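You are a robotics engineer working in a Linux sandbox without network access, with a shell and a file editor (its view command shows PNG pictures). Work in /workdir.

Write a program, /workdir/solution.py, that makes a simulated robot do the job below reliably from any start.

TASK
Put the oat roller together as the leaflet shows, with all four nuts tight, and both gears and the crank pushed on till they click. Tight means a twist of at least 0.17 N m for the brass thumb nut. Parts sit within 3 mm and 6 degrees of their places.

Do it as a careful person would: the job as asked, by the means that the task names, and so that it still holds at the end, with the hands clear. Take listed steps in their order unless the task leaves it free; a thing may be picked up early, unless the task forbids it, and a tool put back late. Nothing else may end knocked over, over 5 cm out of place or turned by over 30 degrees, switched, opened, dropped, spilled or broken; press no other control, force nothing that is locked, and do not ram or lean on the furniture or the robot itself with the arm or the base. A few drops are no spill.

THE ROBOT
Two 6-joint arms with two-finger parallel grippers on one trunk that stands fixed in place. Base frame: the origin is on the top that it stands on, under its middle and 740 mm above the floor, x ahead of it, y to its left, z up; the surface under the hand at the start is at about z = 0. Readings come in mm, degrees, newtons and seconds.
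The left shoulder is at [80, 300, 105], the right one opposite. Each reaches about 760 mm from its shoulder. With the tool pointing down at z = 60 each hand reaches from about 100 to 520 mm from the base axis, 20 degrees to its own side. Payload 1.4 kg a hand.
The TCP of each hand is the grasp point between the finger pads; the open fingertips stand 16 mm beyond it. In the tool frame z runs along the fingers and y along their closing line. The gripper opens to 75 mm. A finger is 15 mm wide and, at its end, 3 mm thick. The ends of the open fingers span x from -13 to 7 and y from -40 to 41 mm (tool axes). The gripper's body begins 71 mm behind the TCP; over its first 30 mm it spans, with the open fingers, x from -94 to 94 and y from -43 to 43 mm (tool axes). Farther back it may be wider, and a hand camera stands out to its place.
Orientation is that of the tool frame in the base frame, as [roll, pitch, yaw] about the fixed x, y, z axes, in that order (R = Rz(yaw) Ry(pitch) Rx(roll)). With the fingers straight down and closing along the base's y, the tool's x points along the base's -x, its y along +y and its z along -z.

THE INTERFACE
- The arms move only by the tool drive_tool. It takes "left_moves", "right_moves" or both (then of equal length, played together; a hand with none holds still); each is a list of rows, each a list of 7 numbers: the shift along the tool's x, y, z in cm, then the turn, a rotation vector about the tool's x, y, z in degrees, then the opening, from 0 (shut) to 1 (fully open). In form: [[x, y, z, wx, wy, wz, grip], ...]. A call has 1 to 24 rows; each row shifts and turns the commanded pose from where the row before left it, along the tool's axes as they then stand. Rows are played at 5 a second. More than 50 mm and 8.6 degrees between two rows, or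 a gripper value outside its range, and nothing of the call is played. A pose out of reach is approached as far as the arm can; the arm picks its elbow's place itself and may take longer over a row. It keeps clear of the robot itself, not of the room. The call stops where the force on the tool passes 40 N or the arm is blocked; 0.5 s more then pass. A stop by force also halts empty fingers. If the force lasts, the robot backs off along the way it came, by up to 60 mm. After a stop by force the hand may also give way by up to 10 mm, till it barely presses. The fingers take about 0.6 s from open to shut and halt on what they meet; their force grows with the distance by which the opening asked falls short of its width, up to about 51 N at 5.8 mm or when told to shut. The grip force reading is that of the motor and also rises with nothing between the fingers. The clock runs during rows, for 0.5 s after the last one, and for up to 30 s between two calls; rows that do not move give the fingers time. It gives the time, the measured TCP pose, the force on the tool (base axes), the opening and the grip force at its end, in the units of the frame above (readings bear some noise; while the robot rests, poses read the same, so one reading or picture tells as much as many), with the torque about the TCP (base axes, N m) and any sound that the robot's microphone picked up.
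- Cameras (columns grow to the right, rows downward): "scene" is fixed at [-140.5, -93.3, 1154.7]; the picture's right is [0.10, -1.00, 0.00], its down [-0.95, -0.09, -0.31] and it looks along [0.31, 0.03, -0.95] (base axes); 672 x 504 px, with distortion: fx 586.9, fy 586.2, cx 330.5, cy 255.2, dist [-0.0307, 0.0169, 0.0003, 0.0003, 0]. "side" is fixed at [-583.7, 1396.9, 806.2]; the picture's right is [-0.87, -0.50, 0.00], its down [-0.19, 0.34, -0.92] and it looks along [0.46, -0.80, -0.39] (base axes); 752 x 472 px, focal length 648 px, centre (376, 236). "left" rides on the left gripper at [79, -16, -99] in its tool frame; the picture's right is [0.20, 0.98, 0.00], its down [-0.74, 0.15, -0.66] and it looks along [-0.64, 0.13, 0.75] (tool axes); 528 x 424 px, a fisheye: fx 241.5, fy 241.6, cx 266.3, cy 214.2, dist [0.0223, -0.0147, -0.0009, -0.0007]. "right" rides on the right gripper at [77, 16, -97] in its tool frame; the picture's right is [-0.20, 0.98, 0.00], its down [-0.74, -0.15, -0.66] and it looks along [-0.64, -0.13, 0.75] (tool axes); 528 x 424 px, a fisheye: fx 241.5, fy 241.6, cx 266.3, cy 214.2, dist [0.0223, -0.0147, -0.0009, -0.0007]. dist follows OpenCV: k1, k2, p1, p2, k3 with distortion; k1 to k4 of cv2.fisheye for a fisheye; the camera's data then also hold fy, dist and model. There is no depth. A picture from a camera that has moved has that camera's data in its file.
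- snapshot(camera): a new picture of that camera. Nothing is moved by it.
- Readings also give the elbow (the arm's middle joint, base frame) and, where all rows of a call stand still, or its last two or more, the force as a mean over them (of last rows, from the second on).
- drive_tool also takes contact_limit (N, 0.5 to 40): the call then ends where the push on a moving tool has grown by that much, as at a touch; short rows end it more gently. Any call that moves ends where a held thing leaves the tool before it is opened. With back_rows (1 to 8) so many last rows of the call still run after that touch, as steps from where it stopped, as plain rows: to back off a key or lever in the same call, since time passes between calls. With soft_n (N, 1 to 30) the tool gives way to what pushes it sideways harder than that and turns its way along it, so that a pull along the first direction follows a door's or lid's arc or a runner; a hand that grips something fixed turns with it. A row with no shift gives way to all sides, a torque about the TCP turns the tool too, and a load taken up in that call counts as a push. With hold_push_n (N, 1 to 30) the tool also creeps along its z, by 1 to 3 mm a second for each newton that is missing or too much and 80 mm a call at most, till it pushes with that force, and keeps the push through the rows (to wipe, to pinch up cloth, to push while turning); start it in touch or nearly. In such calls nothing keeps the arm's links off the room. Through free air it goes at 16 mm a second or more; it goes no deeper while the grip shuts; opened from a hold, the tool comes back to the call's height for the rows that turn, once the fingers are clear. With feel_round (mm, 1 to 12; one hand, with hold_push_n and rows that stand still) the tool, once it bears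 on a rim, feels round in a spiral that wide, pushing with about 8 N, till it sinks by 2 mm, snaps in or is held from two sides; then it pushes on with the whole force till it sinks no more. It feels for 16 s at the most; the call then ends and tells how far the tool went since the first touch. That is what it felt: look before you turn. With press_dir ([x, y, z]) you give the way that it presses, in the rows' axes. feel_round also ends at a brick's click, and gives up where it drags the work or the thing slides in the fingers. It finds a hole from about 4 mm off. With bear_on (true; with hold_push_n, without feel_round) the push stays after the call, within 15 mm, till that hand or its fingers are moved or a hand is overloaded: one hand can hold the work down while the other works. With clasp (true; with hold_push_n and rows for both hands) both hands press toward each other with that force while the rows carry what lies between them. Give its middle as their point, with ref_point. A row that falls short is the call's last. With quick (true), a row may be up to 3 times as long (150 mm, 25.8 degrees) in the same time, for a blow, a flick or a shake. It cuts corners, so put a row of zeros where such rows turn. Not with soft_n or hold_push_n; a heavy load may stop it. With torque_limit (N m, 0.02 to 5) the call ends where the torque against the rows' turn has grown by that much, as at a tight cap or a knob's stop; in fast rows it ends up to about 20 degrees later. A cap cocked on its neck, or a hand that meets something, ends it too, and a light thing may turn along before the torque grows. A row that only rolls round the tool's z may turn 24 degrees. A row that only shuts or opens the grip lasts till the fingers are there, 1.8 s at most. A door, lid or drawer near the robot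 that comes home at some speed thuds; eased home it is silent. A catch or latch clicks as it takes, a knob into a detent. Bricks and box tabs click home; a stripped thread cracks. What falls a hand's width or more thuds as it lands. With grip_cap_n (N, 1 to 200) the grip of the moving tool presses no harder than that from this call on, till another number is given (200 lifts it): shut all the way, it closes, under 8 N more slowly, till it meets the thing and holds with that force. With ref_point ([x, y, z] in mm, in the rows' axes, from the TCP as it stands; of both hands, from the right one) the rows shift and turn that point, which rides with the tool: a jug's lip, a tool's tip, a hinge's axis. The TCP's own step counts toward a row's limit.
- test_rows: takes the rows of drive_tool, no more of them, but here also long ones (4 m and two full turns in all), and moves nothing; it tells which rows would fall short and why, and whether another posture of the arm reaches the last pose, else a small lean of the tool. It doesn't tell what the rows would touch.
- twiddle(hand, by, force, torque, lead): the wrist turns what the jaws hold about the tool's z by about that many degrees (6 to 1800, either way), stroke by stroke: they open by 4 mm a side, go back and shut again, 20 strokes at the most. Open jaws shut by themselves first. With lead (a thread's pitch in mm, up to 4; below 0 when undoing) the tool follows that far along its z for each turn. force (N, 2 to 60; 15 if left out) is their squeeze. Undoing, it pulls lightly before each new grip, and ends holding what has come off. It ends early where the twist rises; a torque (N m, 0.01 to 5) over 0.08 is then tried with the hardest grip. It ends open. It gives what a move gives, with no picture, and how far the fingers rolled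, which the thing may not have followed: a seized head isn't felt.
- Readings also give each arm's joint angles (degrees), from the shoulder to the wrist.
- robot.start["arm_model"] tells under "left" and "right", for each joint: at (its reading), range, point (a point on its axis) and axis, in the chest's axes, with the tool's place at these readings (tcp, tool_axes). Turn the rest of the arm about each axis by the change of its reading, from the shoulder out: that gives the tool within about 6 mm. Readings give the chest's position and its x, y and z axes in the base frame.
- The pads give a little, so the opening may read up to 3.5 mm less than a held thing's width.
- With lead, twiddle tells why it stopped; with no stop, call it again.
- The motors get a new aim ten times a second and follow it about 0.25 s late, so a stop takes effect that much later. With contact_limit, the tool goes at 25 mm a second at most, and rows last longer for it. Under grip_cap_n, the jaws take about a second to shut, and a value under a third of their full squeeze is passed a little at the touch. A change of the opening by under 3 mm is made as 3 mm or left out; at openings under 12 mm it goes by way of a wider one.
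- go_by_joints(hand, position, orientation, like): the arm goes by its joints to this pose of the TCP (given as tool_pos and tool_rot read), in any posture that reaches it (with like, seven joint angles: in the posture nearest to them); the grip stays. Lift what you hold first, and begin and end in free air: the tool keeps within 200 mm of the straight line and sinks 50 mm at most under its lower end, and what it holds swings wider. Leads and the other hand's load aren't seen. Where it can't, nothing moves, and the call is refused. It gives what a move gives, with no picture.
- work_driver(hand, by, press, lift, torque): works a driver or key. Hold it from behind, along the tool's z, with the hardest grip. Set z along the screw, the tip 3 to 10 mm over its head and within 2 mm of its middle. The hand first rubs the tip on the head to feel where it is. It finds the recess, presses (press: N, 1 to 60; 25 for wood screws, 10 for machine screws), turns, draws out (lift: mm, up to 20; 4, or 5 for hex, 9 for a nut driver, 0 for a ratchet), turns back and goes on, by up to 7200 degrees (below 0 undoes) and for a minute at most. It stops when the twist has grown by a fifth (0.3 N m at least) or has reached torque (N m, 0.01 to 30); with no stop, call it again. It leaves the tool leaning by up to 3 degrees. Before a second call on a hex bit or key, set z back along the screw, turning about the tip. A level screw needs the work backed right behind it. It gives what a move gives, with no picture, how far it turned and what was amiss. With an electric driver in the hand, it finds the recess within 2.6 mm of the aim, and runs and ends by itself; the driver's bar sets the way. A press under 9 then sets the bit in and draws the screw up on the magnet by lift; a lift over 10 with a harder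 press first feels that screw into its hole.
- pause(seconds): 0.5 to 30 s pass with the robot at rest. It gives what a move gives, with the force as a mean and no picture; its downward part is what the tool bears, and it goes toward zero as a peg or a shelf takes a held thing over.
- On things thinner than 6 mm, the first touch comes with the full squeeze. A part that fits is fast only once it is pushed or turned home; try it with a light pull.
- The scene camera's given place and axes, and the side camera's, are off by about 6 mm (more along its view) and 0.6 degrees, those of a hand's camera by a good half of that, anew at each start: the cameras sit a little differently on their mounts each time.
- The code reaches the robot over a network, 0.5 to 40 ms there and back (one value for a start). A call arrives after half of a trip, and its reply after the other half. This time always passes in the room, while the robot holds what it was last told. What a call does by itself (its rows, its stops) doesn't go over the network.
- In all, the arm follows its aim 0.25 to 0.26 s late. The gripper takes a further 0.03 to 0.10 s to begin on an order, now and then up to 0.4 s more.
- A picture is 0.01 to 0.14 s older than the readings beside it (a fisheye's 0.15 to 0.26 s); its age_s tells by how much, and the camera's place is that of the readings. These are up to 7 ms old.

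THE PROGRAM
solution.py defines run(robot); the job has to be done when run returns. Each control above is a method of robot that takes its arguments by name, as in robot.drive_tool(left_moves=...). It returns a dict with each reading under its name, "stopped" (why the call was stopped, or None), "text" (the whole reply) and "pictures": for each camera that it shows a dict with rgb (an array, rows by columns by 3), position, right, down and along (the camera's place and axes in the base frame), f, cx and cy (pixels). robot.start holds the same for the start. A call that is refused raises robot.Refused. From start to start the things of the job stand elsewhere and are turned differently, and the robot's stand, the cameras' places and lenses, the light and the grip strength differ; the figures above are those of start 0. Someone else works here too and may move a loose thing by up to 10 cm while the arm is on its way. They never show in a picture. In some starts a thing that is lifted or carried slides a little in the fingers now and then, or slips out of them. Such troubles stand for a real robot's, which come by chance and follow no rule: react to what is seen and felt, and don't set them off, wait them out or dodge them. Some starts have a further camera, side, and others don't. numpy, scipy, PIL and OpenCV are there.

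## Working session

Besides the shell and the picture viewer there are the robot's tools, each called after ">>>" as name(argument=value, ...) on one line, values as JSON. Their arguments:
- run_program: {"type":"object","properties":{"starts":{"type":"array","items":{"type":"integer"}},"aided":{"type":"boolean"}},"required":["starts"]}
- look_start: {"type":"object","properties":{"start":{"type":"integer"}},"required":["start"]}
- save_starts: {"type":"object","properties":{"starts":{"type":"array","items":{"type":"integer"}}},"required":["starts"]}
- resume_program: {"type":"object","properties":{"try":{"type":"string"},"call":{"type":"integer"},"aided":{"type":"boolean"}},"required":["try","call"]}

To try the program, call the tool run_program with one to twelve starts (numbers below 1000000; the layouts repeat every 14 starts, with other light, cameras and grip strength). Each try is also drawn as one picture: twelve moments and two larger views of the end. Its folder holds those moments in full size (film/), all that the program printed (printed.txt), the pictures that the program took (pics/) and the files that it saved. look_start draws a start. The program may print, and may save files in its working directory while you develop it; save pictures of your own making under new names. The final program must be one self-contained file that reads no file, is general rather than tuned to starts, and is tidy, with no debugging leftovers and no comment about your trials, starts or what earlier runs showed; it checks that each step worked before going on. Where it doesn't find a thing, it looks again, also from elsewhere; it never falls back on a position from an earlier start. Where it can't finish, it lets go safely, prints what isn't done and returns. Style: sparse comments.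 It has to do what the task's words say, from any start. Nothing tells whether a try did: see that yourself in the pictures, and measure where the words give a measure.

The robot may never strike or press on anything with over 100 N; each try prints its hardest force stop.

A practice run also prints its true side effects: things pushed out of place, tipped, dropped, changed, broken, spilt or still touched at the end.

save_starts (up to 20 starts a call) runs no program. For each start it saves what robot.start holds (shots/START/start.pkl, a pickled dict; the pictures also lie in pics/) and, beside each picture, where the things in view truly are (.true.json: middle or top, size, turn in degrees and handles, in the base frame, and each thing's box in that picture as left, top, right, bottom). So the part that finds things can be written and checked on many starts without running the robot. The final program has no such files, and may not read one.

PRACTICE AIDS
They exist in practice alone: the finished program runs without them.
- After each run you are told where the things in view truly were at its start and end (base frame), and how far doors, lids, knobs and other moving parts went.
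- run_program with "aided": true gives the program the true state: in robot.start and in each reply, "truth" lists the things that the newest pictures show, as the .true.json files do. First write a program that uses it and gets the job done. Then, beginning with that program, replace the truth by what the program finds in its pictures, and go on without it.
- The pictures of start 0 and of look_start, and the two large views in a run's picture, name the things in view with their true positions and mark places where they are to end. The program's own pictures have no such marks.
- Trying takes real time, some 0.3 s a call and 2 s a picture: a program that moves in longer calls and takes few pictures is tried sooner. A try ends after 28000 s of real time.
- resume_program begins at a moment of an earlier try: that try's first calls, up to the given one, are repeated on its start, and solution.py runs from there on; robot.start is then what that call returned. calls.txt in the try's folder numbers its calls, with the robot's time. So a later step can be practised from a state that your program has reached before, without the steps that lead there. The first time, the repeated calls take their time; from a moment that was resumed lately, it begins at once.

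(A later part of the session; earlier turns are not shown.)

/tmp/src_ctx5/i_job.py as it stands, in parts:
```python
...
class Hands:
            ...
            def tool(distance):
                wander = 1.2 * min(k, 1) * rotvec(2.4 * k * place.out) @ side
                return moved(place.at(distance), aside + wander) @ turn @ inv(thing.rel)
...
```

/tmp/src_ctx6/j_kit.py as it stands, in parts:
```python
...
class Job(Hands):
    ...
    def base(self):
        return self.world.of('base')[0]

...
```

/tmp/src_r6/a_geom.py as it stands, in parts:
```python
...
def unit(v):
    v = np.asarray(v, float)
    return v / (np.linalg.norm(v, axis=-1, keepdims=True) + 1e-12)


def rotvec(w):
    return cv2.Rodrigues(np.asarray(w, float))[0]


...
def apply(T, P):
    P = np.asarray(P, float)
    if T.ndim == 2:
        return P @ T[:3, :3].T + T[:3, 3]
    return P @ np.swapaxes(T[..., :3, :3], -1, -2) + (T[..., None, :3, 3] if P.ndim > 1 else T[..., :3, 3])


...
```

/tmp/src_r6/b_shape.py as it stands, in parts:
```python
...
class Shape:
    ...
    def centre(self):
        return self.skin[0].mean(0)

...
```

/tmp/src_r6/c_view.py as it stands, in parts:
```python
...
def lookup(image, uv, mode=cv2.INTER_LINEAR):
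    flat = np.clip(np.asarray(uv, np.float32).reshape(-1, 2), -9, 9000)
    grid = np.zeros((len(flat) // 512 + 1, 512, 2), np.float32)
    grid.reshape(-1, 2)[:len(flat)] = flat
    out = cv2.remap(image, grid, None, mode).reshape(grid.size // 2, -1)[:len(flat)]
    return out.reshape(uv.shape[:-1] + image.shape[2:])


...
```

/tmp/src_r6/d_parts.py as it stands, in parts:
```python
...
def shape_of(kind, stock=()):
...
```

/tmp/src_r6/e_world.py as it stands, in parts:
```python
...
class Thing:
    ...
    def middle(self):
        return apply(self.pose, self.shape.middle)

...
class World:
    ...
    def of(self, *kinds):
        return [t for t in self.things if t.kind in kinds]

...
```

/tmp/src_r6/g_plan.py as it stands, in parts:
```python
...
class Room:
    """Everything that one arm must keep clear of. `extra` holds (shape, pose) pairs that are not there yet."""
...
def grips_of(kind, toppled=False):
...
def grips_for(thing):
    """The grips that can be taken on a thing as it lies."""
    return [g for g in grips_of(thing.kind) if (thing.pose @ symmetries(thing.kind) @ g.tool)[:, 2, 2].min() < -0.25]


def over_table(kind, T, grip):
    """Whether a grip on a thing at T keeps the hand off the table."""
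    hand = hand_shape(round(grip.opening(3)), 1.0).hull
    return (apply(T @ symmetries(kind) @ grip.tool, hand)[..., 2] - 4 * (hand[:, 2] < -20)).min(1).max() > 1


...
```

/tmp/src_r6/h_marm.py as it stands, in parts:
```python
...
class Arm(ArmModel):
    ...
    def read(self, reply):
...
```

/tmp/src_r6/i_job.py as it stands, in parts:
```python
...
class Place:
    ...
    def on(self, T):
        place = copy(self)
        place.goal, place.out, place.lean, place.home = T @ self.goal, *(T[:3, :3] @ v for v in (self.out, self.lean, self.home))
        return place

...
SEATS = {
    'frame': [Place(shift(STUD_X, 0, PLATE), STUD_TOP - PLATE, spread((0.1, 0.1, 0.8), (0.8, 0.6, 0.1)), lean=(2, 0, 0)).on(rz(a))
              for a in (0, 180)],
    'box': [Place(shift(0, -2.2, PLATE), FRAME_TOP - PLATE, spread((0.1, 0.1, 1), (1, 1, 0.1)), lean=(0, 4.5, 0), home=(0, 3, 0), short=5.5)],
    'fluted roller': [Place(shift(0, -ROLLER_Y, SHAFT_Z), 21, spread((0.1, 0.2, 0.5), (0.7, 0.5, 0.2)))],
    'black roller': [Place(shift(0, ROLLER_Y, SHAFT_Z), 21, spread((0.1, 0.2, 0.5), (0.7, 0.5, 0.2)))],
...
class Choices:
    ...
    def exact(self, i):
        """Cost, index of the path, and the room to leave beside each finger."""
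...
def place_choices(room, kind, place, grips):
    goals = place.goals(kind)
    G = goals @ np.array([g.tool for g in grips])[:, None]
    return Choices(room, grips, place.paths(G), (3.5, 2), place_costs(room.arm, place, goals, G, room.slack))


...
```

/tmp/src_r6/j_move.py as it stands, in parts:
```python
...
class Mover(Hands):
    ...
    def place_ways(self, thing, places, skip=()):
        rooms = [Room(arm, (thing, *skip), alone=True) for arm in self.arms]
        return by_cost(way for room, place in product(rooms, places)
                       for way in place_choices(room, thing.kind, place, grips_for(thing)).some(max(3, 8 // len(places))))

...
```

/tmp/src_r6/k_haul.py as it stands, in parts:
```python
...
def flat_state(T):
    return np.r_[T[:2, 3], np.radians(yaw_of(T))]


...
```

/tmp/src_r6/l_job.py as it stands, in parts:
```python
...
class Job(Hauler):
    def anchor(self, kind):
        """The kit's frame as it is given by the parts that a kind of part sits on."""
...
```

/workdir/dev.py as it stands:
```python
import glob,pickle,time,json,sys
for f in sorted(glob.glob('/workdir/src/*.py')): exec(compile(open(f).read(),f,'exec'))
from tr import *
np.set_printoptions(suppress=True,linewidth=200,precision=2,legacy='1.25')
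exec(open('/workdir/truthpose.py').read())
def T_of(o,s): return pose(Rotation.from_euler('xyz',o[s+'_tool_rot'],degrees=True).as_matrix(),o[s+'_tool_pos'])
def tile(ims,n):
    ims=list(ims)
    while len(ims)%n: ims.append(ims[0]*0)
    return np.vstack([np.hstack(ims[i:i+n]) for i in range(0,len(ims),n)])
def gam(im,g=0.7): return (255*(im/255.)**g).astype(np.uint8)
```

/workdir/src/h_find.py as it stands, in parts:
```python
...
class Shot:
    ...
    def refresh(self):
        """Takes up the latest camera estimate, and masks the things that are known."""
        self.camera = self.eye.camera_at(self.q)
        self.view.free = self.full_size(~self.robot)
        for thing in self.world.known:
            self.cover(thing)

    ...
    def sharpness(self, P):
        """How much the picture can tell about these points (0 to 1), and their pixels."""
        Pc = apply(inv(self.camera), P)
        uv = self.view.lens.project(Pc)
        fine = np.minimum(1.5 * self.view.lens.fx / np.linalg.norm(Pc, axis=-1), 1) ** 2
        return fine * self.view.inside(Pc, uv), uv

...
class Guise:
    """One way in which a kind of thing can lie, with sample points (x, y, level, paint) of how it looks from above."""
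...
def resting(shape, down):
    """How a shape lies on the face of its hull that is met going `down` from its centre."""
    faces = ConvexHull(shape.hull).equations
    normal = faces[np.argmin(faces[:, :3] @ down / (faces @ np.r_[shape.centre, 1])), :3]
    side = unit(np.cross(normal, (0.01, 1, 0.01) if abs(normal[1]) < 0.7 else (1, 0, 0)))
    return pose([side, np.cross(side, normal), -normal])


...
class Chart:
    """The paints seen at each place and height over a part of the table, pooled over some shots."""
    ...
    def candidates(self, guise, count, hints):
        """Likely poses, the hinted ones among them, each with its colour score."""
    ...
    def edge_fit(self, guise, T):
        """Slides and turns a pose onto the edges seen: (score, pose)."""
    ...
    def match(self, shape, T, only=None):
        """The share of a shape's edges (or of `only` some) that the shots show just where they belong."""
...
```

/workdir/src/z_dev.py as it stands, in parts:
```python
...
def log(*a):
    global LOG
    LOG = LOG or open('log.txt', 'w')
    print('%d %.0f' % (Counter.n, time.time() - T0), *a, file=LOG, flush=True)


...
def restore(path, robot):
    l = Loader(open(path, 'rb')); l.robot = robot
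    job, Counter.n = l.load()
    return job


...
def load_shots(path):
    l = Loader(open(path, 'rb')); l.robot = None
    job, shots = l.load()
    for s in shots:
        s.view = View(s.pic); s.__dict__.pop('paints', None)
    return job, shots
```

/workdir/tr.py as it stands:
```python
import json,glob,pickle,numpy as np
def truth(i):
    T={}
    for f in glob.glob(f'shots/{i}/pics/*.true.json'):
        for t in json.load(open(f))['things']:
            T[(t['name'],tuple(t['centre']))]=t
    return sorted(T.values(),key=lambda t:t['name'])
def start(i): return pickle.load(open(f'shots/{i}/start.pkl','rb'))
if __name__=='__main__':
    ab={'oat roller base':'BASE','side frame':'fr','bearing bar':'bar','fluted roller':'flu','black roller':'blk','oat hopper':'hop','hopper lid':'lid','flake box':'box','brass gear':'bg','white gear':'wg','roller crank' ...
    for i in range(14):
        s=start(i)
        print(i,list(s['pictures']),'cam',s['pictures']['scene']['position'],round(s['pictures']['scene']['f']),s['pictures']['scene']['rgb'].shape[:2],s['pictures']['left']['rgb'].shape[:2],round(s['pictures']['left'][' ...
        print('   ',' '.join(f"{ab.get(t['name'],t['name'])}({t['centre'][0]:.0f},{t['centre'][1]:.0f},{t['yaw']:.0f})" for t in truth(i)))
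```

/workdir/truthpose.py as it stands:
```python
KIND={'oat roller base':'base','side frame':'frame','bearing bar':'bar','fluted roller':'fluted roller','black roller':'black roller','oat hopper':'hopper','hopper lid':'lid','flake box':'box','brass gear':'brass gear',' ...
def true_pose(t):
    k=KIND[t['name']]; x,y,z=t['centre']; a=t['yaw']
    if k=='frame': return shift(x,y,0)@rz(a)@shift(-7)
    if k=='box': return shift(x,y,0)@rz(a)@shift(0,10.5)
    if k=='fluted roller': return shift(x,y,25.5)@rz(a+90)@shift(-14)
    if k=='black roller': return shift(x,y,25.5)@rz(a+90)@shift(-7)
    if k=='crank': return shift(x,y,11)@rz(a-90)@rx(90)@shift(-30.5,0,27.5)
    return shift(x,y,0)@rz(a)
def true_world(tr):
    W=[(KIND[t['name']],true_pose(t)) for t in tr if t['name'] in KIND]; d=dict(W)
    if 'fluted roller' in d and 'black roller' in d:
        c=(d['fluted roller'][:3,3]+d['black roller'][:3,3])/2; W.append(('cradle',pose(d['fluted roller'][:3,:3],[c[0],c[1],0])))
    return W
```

View /tmp/fx_crank.png

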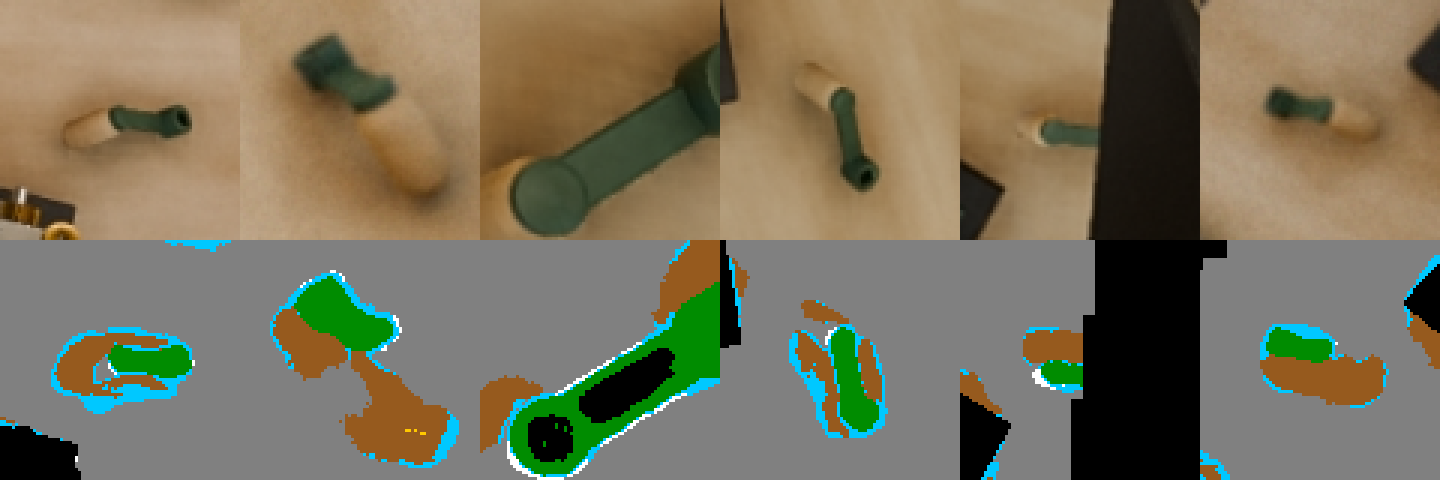

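```bash
cd /workdir; export OMP_NUM_THREADS=1 OPENBLAS_NUM_THREADS=1; cat > fx3.py <<'EOF'
exec(open('dev.py').read())
job,shots=load_shots('runs/034_start127/shots_34.pkl'); W=job.world
known=W.known
def plain(s):
    s.refresh()
    corners = np.array([t.middle[:2] for t in W.known] + [(-60, 0), (200, 0), (60, 200), (60, -200)])
    table = np.c_[W.rng.dirichlet(np.full(len(corners), 0.2), 3000) @ corners, np.zeros(3000)]
    weight, uv = s.sharpness(table)
    tone = np.log(s.view.soft + 6) @ np.array([[0.5, 1, 0], [0.5, -1, 1], [0, 0, -1]], np.float32)
    w,u=s.sharpness(np.array([[304,498,8.],[304,530,0],[270,498,0]]))
    return np.count_nonzero(weight), np.round(np.median(lookup(tone, uv[weight > 0]), 0),2), np.round(w[0],2), np.round(lookup(tone,u),2).tolist()
A=[plain(s) for s in shots]
for t in W.things: t.lost=True
B=[plain(s) for s in shots]
for a,b in zip(A,B):
    if a[2]>0: print(a[0],a[1],'|',b[0],b[1],'|',a[2],np.array(a[3]).ravel())
EOF
cat > fx4.py <<'EOF'
exec(open('dev.py').read())
job,shots=load_shots('runs/035_start125/shots_829.pkl'); W=job.world
ch=Chart(W,shots,((50,-60),(290,180))); sh=shape_of('crank'); print(sh.centre)
axis=unit(np.array([42.,0,-55])); n=unit(np.array([55.,0,42]))
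for roll in range(-75,76,15):
    g=Guise('crank',resting(sh,rotvec(np.radians(roll)*axis)@n))
    out=[]
    for c,T in ch.candidates(g,1,[]):
        e,T=ch.edge_fit(g,T); out.append((round(ch.match(sh,T),2),round(c,2),round(float(e),2),np.round(apply(T,sh.middle))))
    print(roll,np.round(-g.rest[2,:3],2),max(out,key=lambda o:o[0]) if out else None,flush=True)
EOF
timeout 100 python3 fx3.py & timeout 100 python3 fx4.py > /tmp/o2.txt; wait; cat /tmp/o2.txt
```

```text
1856 [4.95 0.2  0.31] | 2331 [4.83 0.24 0.41] | 0.39 [5.35 0.04 0.05 5.39 0.03 0.03 5.17 0.15 0.21]
2114 [5.05 0.18 0.27] | 2327 [4.85 0.22 0.38] | 0.39 [5.34 0.04 0.04 5.39 0.03 0.03 5.2  0.13 0.18]
1956 [5.12 0.14 0.27] | 1463 [4.93 0.18 0.37] | 0.48 [ 5.3  -0.    0.04  5.42 -0.01  0.03  5.2   0.1   0.18]
2074 [5.16 0.17 0.28] | 2265 [4.97 0.22 0.4 ] | 0.19 [5.18 0.07 0.11 5.08 0.11 0.16 5.28 0.13 0.19]
1604 [5.17 0.17 0.28] | 1322 [5.04 0.21 0.36] | 0.22 [5.4  0.03 0.06 5.45 0.04 0.07 5.32 0.13 0.18]
1704 [5.11 0.18 0.3 ] | 2303 [4.93 0.22 0.41] | 0.27 [5.14 0.1  0.12 5.2  0.08 0.12 5.25 0.13 0.2 ]
1098 [4.97 0.17 0.34] | 282 [4.88 0.19 0.42] | 0.43 [4.98 0.04 0.08 5.26 0.02 0.06 5.15 0.12 0.22]
184 [4.92 0.17 0.33] | 695 [4.65 0.22 0.47] | 0.54 [5.   0.07 0.13 5.23 0.03 0.07 5.02 0.12 0.24]
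[ 25.4   -0.02 -35.07]
-75 [-0.  1.  0.] (0.18, 0.6, 0.07, array([156.,  59.,  11.]))
-60 [-0.  1.  0.] (0.22, 0.6, 0.07, array([175.,  72.,  11.]))
-45 [-0.  1.  0.] (0.22, 0.6, 0.08, array([172.,  70.,  11.]))
-30 [0.38 0.88 0.29] (0.23, 0.56, 0.12, array([173.,  71.,  13.]))
-15 [0.73 0.4  0.55] (0.42, 0.5, 0.3, array([177.,  71.,  13.]))
0 [ 0.8  -0.    0.61] (0.54, 0.63, 0.39, array([172.,  64.,  12.]))
15 [ 0.73 -0.4   0.55] (0.33, 0.6, 0.21, array([166.,  59.,  13.]))
30 [ 0.38 -0.88  0.29] (0.26, 0.56, 0.14, array([153.,  50.,  13.]))
45 [-0. -1.  0.] (0.25, 0.56, 0.15, array([165.,  58.,  11.]))
60 [-0. -1.  0.] (0.26, 0.56, 0.13, array([166.,  60.,  11.]))
75 [-0. -1.  0.] (0.26, 0.56, 0.15, array([166.,  59.,  11.]))
```

```bash
cd /workdir; export OMP_NUM_THREADS=1 OPENBLAS_NUM_THREADS=1; cat > fx5.py <<'EOF'
exec(open('dev.py').read())
def log(*a): print(*a)
job=restore('runs/033_start132/ck_frame.pkl',None); W=job.world
fr=W.of('frame'); print('base',flat_state(job.base.pose)*[1,1,57.3],'leaflet',flat_state(W.of('leaflet')[0].pose)*[1,1,57.3], [np.round(t.middle) for t in fr])
for k,s in enumerate(SEATS['frame']):
    p=s.on(job.base.pose); print('seat',k,np.round(p.goal[:3,3]),[(w.arm.side,round(w.cost,1),w.grip.centre.tolist(),np.round(w.path[0][:3,2],2).tolist()) for w in job.place_ways(fr[0],[p])][:4])
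    for arm in job.arms:
        c=place_choices(Room(arm,(fr[0],),alone=True),'frame',p,grips_for(fr[0])); print('   ',arm.side,'finite bounds',np.isfinite(c.bound).sum(),len(c.bound))
print('--- 131')
job=restore('runs/033_start131/ck_brass.pkl',None); W=job.world
print('base',flat_state(job.base.pose)*[1,1,57.3])
g=W.of('brass gear')[0]; p=SEATS['brass gear'][0].on(job.anchor('brass gear'))
for w in job.place_ways(g,[p]): print(w.arm.side,round(w.cost,1),w.grip.centre,np.round(w.grip.tool[:3,2],2),np.round(w.path[0][:3,2],2),w.spare, over_table('brass gear',np.eye(4),w.grip))
for gr in grips_of('brass gear'):
    print(gr.centre,np.round(gr.tool[:3,2],2),round(gr.cost,2),over_table('brass gear',np.eye(4),gr),[round(float(place_choices(Room(a,(g,),alone=True,slack=s),'brass gear',p,[gr]).exact(0)[0]),1) for s in (0,2.5) for a in job.arms])
EOF
timeout 200 python3 fx5.py
```

```text
base [ 446.36 -142.01  179.17] leaflet [434.26 130.36  48.94] [array([129., 138.,  41.]), array([291., 145.,  41.])]
seat 0 [ 407. -141.   20.] [('left', 1.5, [0.0, 0.0, 71.0], [-0.01, -0.82, -0.57]), ('right', 1.8, [0.0, 0.0, 71.0], [0.01, 0.71, -0.71]), ('left', 2.2, [0.0, -26.0, 66.0], [-0.01, -0.82, -0.57]), ('right', 2.2, [0.0, 0.0, 71.0], [0.01, 0.82, -0.57])]
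    left finite bounds 5 86
    right finite bounds 12 86
seat 1 [ 485. -143.   20.] []
    left finite bounds 0 86
    right finite bounds 0 86
--- 131
base [ 269.58   14.87 -126.81]
left 4.4 [0. 0. 9.] [ 0.   -0.82 -0.57] [ 0.91  0.03 -0.41] 3.5 False
[0.  0.  7.5] [ 0.   -0.5  -0.87] 0.3 False [inf, inf, inf, inf]
[0.  0.  7.5] [ 0.   -0.26 -0.97] 0.07 True [inf, inf, inf, inf]
[0.  0.  7.5] [ 0.  0. -1.] 0.0 True [inf, inf, inf, inf]
[0.  0.  7.5] [ 0.    0.26 -0.97] 0.07 True [inf, inf, inf, 5.1]
[0.  0.  7.5] [ 0.    0.5  -0.87] 0.3 False [inf, inf, inf, 3.7]
[0. 0. 9.] [ 0.   -0.82 -0.57] 1.3 False [3.1, inf, 3.1, inf]
[0. 0. 9.] [ 0.   -0.73 -0.68] 1.03 False [inf, inf, inf, inf]
[0. 0. 9.] [ 0.   -0.64 -0.77] 0.83 True [inf, inf, inf, inf]
[0. 0. 9.] [ 0.   -0.5  -0.87] 0.6 True [inf, inf, inf, inf]
[0. 0. 9.] [ 0.   -0.26 -0.97] 0.37 True [inf, inf, inf, inf]
[0. 0. 9.] [ 0.  0. -1.] 0.3 True [inf, inf, inf, inf]
[0. 0. 9.] [ 0.    0.26 -0.97] 0.37 True [inf, inf, inf, 4.9]
[0. 0. 9.] [ 0.    0.5  -0.87] 0.6 True [inf, inf, inf, 5.2]
[0. 0. 9.] [ 0.    0.71 -0.71] 0.97 False [inf, inf, inf, 6.5]
```

```bash
cd /workdir; ls; wc -l src/*; cat mk.sh fin.sh
```

```text
ba1.pkl
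ba1.py
ba2.pkl
ba2.py
ba_lib.py
body.py
col.py
dev.py
dims.py
e.py
e_body.py
e_cr.py
e_drop.py
e_far.py
e_roll.py
e_sv.py
e_where.py
ed.py
exp_lib.py
fd.py
fin.sh
fing.py
fit1.py
fs.py
fx.py
fx2.py
fx3.py
fx4.py
fx5.py
kin1.py
kin2.py
kin3.py
layouts.pkl
lg.sh
lib0.py
m1.py
m2.py
m3.py
m4.py
mall.sh
mem.py
mem1.py
mem2.py
mk.sh
mkx.sh
mock.py
mont.py
more
mr.py
ov.py
ov2.py
pics
plot.py
rep.sh
runs
seatpaths.pkl
shots
solution.py
src
st2.py
start0
stoptest.py
sv.py
t1.py
t2.py
t3.py
t4.py
tr.py
truthpose.py
v
vw.py
   235 src/a_geom.py
   153 src/b_shape.py
    67 src/c_view.py
   133 src/d_parts.py
   473 src/e_world.py
   293 src/g_plan.py
   342 src/h_find.py
   151 src/h_marm.py
   174 src/i_a_scout.py
   352 src/i_job.py
   271 src/j_move.py
   265 src/k_haul.py
   391 src/l_job.py
   108 src/z_dev.py
  3408 total
cat src/*.py truthpose.py ${1:-e.py} > solution.py
# final build: no dev lines
cat src/[a-l]*.py | grep -v '#D$' > solution.py
python3 - <<'PY'
import ast,re
s=open('/workdir/solution.py').read(); t=ast.parse(s)
names=[n.name for n in ast.walk(t) if isinstance(n,(ast.FunctionDef,ast.ClassDef))]
names+=[x.id for n in t.body if isinstance(n,ast.Assign) for y in n.targets for x in ast.walk(y) if isinstance(x,ast.Name)]
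names+=[(a.asname or a.name) for n in t.body if isinstance(n,(ast.Import,ast.ImportFrom)) for a in n.names]
print('lines',s.count('\n'),'longest',max(map(len,s.split('\n'))),'unused:',[n for n in set(names) if len(re.findall(r'\b'+n+r'\b',s))<2 and not n.startswith('__')])
import builtins
defined=set(names)|set(dir(builtins))|{n.id for n in ast.walk(t) if isinstance(n,ast.Name) and isinstance(n.ctx,ast.Store)}|{n.arg for n in ast.walk(t) if isinstance(n,ast.arg)}|{n.name for n in ast.walk(t) if isinstance(n,ast.ExceptHandler)}
print('undefined:',{n.id for n in ast.walk(t) if isinstance(n,ast.Name)}-defined)
for f in ast.walk(t):
    if isinstance(f,ast.FunctionDef):
        st={n.id for n in ast.walk(f) if isinstance(n,ast.Name) and isinstance(n.ctx,ast.Store)}|{a.arg for a in f.args.args}
        ld={n.id for n in ast.walk(f) if isinstance(n,ast.Name) and isinstance(n.ctx,ast.Load)}
        if st-ld-{'_','self'}: print('unused local',f.name,st-ld-{'_','self'})
attrs={n.attr for n in ast.walk(t) if isinstance(n,ast.Attribute) and isinstance(n.ctx,ast.Store)}-{n.attr for n in ast.walk(t) if isinstance(n,ast.Attribute) and isinstance(n.ctx,ast.Load)}
print('write-only attrs',attrs)
PY
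```

```bash
cd /workdir; cat src/i_a_scout.py
```

```text
# ---------------------------------------------------------------- keeping track of things

LOOKOUTS = (((-15, 75, 82, 60, 110), (5, 60, -50)), ((15, 45, 82, 60, 110), (35, -20)), ((-15, 75, 82, 120, -110), (110, 50, -10)))


def flat_axes(thing):
    return pose(thing.pose[:3, :3].T, thing.shape.middle)


class Scout:
    def __init__(self, robot):
        self.robot, self.world = robot, World()
        self.arms = [Arm(robot, self.world, side) for side in ('left', 'right')]
        self.scene = FixedEye(self.world, robot.start['pictures']['scene'])
        self.base, self.table, self.reserved = self.world.of('base')[0], None, []
        self.tried, self.poised = None, []

    def loose(self, *kinds):
        """The parts that still lie about, of some kinds or of all."""
        return [t for t in self.world.of(*(kinds or SEATS)) if t.parent is None and not t.lost]

    def park(self, arm, avoid=None):
        """Puts an arm up out of the way, and clear of the spheres `avoid`."""
        parked, room = np.abs(arm.target[1:] - PARKED).max() < 2, Room(arm)

        def space(yaw):
            C, r = arm_balls(arm, np.r_[yaw, PARKED])
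            if room.ball_gaps(np.r_[yaw, PARKED][None]).min() < 15:
                return -np.inf
            return 0 if avoid is None else min((cdist(C, avoid[0]) - r[:, None] - avoid[1])[5:].min(), 70)

        yaw = max([arm.target[0]] * int(parked) + [-15, -40, 10, -65, 35, -90], key=space)
        if not parked or yaw != arm.target[0]:
            arm.travel(np.r_[yaw, PARKED])

    def go(self, arm, q, grip=None):
        for other in self.arms:
            if other is not arm:
                self.park(other, arm_balls(arm, q))
        arm.travel(q, grip)

    def shoot(self, eye):
        if eye is self.scene:
            shot = Shot(self.world, eye, self.robot.snapshot(camera='scene')['pictures']['scene'])
            self.world.observe(eye, shot.view)
            scene_log(self, shot)  #D
        else:
            shot = Shot(self.world, eye, eye.picture())
            eye.look(shot.view)
        return shot

    def find(self, things, shots, area, least=0.66):
        for thing in things:
            thing.lost = True
        Chart(self.world, [shot for shot in shots if shot.eye.settled], area).find(things, least)
        log('find', *['%s %s' % (t.kind, '--' if t.lost else '%s %d %.2f' % (np.round(t.pose[:2, 3]), yaw_of(t.pose), t.sure)) for t in things])  #D
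        if area is EVERYWHERE and len(shots) > 3: dump_shots(self, shots)  #D
        return not any(thing.lost for thing in things)

    def survey(self):
        shots = [] if self.scene.settled else [Shot(self.world, self.scene, self.robot.start['pictures']['scene'])]
        for arm in self.arms:
            arm.follow([np.r_[arm.q[0], PARKED[:4], arm.q[5]], np.r_[-45, PARKED]], 42)
        shots.append(self.shoot(self.scene))
        self.scene.settled = True
        self.find(self.world.things, shots, EVERYWHERE, 0.88)
        for thing in self.world.known:
            self.world.tie(thing, self.scene)
        self.search(self.world.things, shots)
        corners = [apply(t.pose, t.shape.hull) for t in self.world.things] + [FOOT_PLATES, [(-48, 0, 0)]]
        self.table = ConvexHull(np.vstack(corners)[:, :2]).equations
        for thing in self.world.of(*TWO_WAYS):
            if thing.sure < (0.4 if thing is self.base else 0.2):
                self.refind(thing, shots)

    def search(self, things, shots):
        """Looks over the whole table, from more and more places, until these things are found."""
        for posture, yaws in LOOKOUTS:
            for arm, yaw in product(self.arms, yaws):
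                q = np.r_[yaw, posture]
                if Room(arm, alone=True).ball_gaps(q[None]).min() > 15:
                    self.go(arm, q, 75)
                    shots.append(self.shoot(arm))
            if self.find(things, shots, EVERYWHERE):
                return
        raise Trouble('not found: ' + ', '.join(thing.kind for thing in things if thing.lost))

    def vantage(self, spot, distance, shun=()):
        """Brings a hand's camera to where it sees a spot well, from another side than the places `shun`; returns the arm."""
        views = (rz(np.arange(0, 360, 30.0))[:, None] @ ry(np.arange(12, 70, 14.0)) @ rx(180)).reshape(-1, 4, 4)
        views = (views[:, None] @ rz(np.arange(0, 360, 45.0))).reshape(-1, 4, 4)
        cost = 4 * (1 + views[:, 2, 2]) + sum(np.clip(12 * (views[:, :3, 2] @ unit(spot - eye) - 0.75), 0, 3) for eye in shun)
        found = []
        for arm in self.arms:
            G = shift(*spot) @ views @ shift(z=-distance) @ rx(-15) @ inv(arm.mount)
            Q = arm.joints_for(G, False)[0]
            margins = np.stack([G, G @ shift(z=20), moved(G, -15 * UP)], 1)
            total, i = Room(arm, alone=True).best(margins, cost + np.abs(Q - arm.q).sum(1) / 300 + 9 * (G[:, 2, 3] < 105), 75, 200)
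            if i is not None:
                found.append((total, arm, Q[i]))
        if not found:
            raise Trouble('a place cannot be looked at')
        _, arm, q = min(found, key=lambda f: f[0])
        self.go(arm, q, 75)
        return arm

    def in_cradle(self, roller):
        """Whether a lost roller has fallen back into the cradle; if so, it is placed there."""
        def warmth(P):
            rgb = lookup(arm.view.soft, arm.view.lens.project(apply(inv(arm.camera), P))) + 6
            return np.median(np.log(rgb[:, 0] / rgb[:, 2]))

        cradle, along = self.world.of('cradle')[0], np.outer(np.arange(-20, 21, 4), X)
        arm = self.vantage(cradle.middle, 200)
        arm.look()
        wood = warmth(apply(cradle.pose, [(x, y, 29) for x in (-39, 39) for y in range(-16, 17, 4)]))
        seats = [cradle.pose @ shift(0, *at) for at in CRADLE_SEATS]
        log('warmth', wood, [warmth(apply(T, along)) for T in seats])  #D
        seats = [T for T in seats if warmth(apply(T, along)) < wood - 0.2 and all(gap(T, t.pose)[0] > 15 for t in self.loose(*ROLLERS))]
        if seats:
            guesses = [T @ shift(x) @ rz(turn) for T in seats for turn in (0, 180) for x in (0, -6, 6)]
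            self.world.try_starts(arm, arm.view, roller, guesses, spread((0.01, 0.3, 1.5), (3, 2, 0.3)))
            roller.lost = (roller.match or 0) < 0.42
            roller.dropped &= roller.lost
        return not roller.lost

    def refind(self, thing, shots=()):
        """Looks for a thing round its last place, and then everywhere, until it is plain how it lies."""
        spot, shots, eyes, missed = thing.middle, list(shots), [], 0
        things = [thing, *self.world.of(*ROLLERS)] if thing.kind == 'cradle' else [thing]
        if not shots:
            shots.append(self.shoot(self.scene))
            self.find(things, shots, (spot[:2] - 330, spot[:2] + 330), 0.8)
        if thing.kind in ROLLERS and thing.lost and self.in_cradle(thing):
            return
        for _ in range(6):
            if thing.lost and missed >= 2:
                thing.dropped, eyes, missed = thing.kind in TUMBLES, [], 0
                self.search(things, shots)
            spot = spot if thing.lost else thing.middle
            arm = self.vantage(spot, 300 if thing.lost else 230 if thing.shape.radius > 25 else 170, eyes)
            thing.lost = True
            eyes.append(arm.camera[:3, 3])
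            shots.append(self.shoot(arm))
            if not self.find(things, shots, (spot[:2] - 240, spot[:2] + 240)):
                missed += 1
            elif len(eyes) > thing.dropped and thing.sure > (0.3 if thing is self.base else 0.15) or len(eyes) > 2 + (thing is self.base):
                thing.dropped = False
                return
        if thing.lost:
            raise Trouble('not found: ' + thing.kind)

    def review(self):
        """Finds anew what is lost, or no longer shows where it was."""
        view, gone = self.shoot(self.scene).view, [t for t in self.world.things if t.lost]
        for thing in self.loose() + [self.base]:
            if thing.match is not None:
                gone += [thing] * (thing.match < min(0.3, thing.shown - 0.2))
                thing.shown = thing.match
        for thing in gone:
            log('GONE', thing.kind, thing.lost, thing.match, np.round(thing.middle))  #D
            if any(t.parent is thing for t in self.world.things):
                self.world.widen(self.scene, view, thing, [spread((0, 0, k / 3), (k, k, 0)) for k in (6, 15, 40)], flat_axes(thing))
            else:
                self.refind(thing)

    def sight(self, arm, thing):
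        arm.look()
        self.world.widen(arm, arm.view, thing, [spread((0, 0, thing.turn_shows * k / 1.5), (k, k, 0)) for k in (4, 11)], flat_axes(thing))
        if (thing.match or 0) < 0.38:
            thing.lost = not any(t.parent is thing for t in self.world.things)
            raise Trouble('the %s is not where it was' % thing.kind)
```

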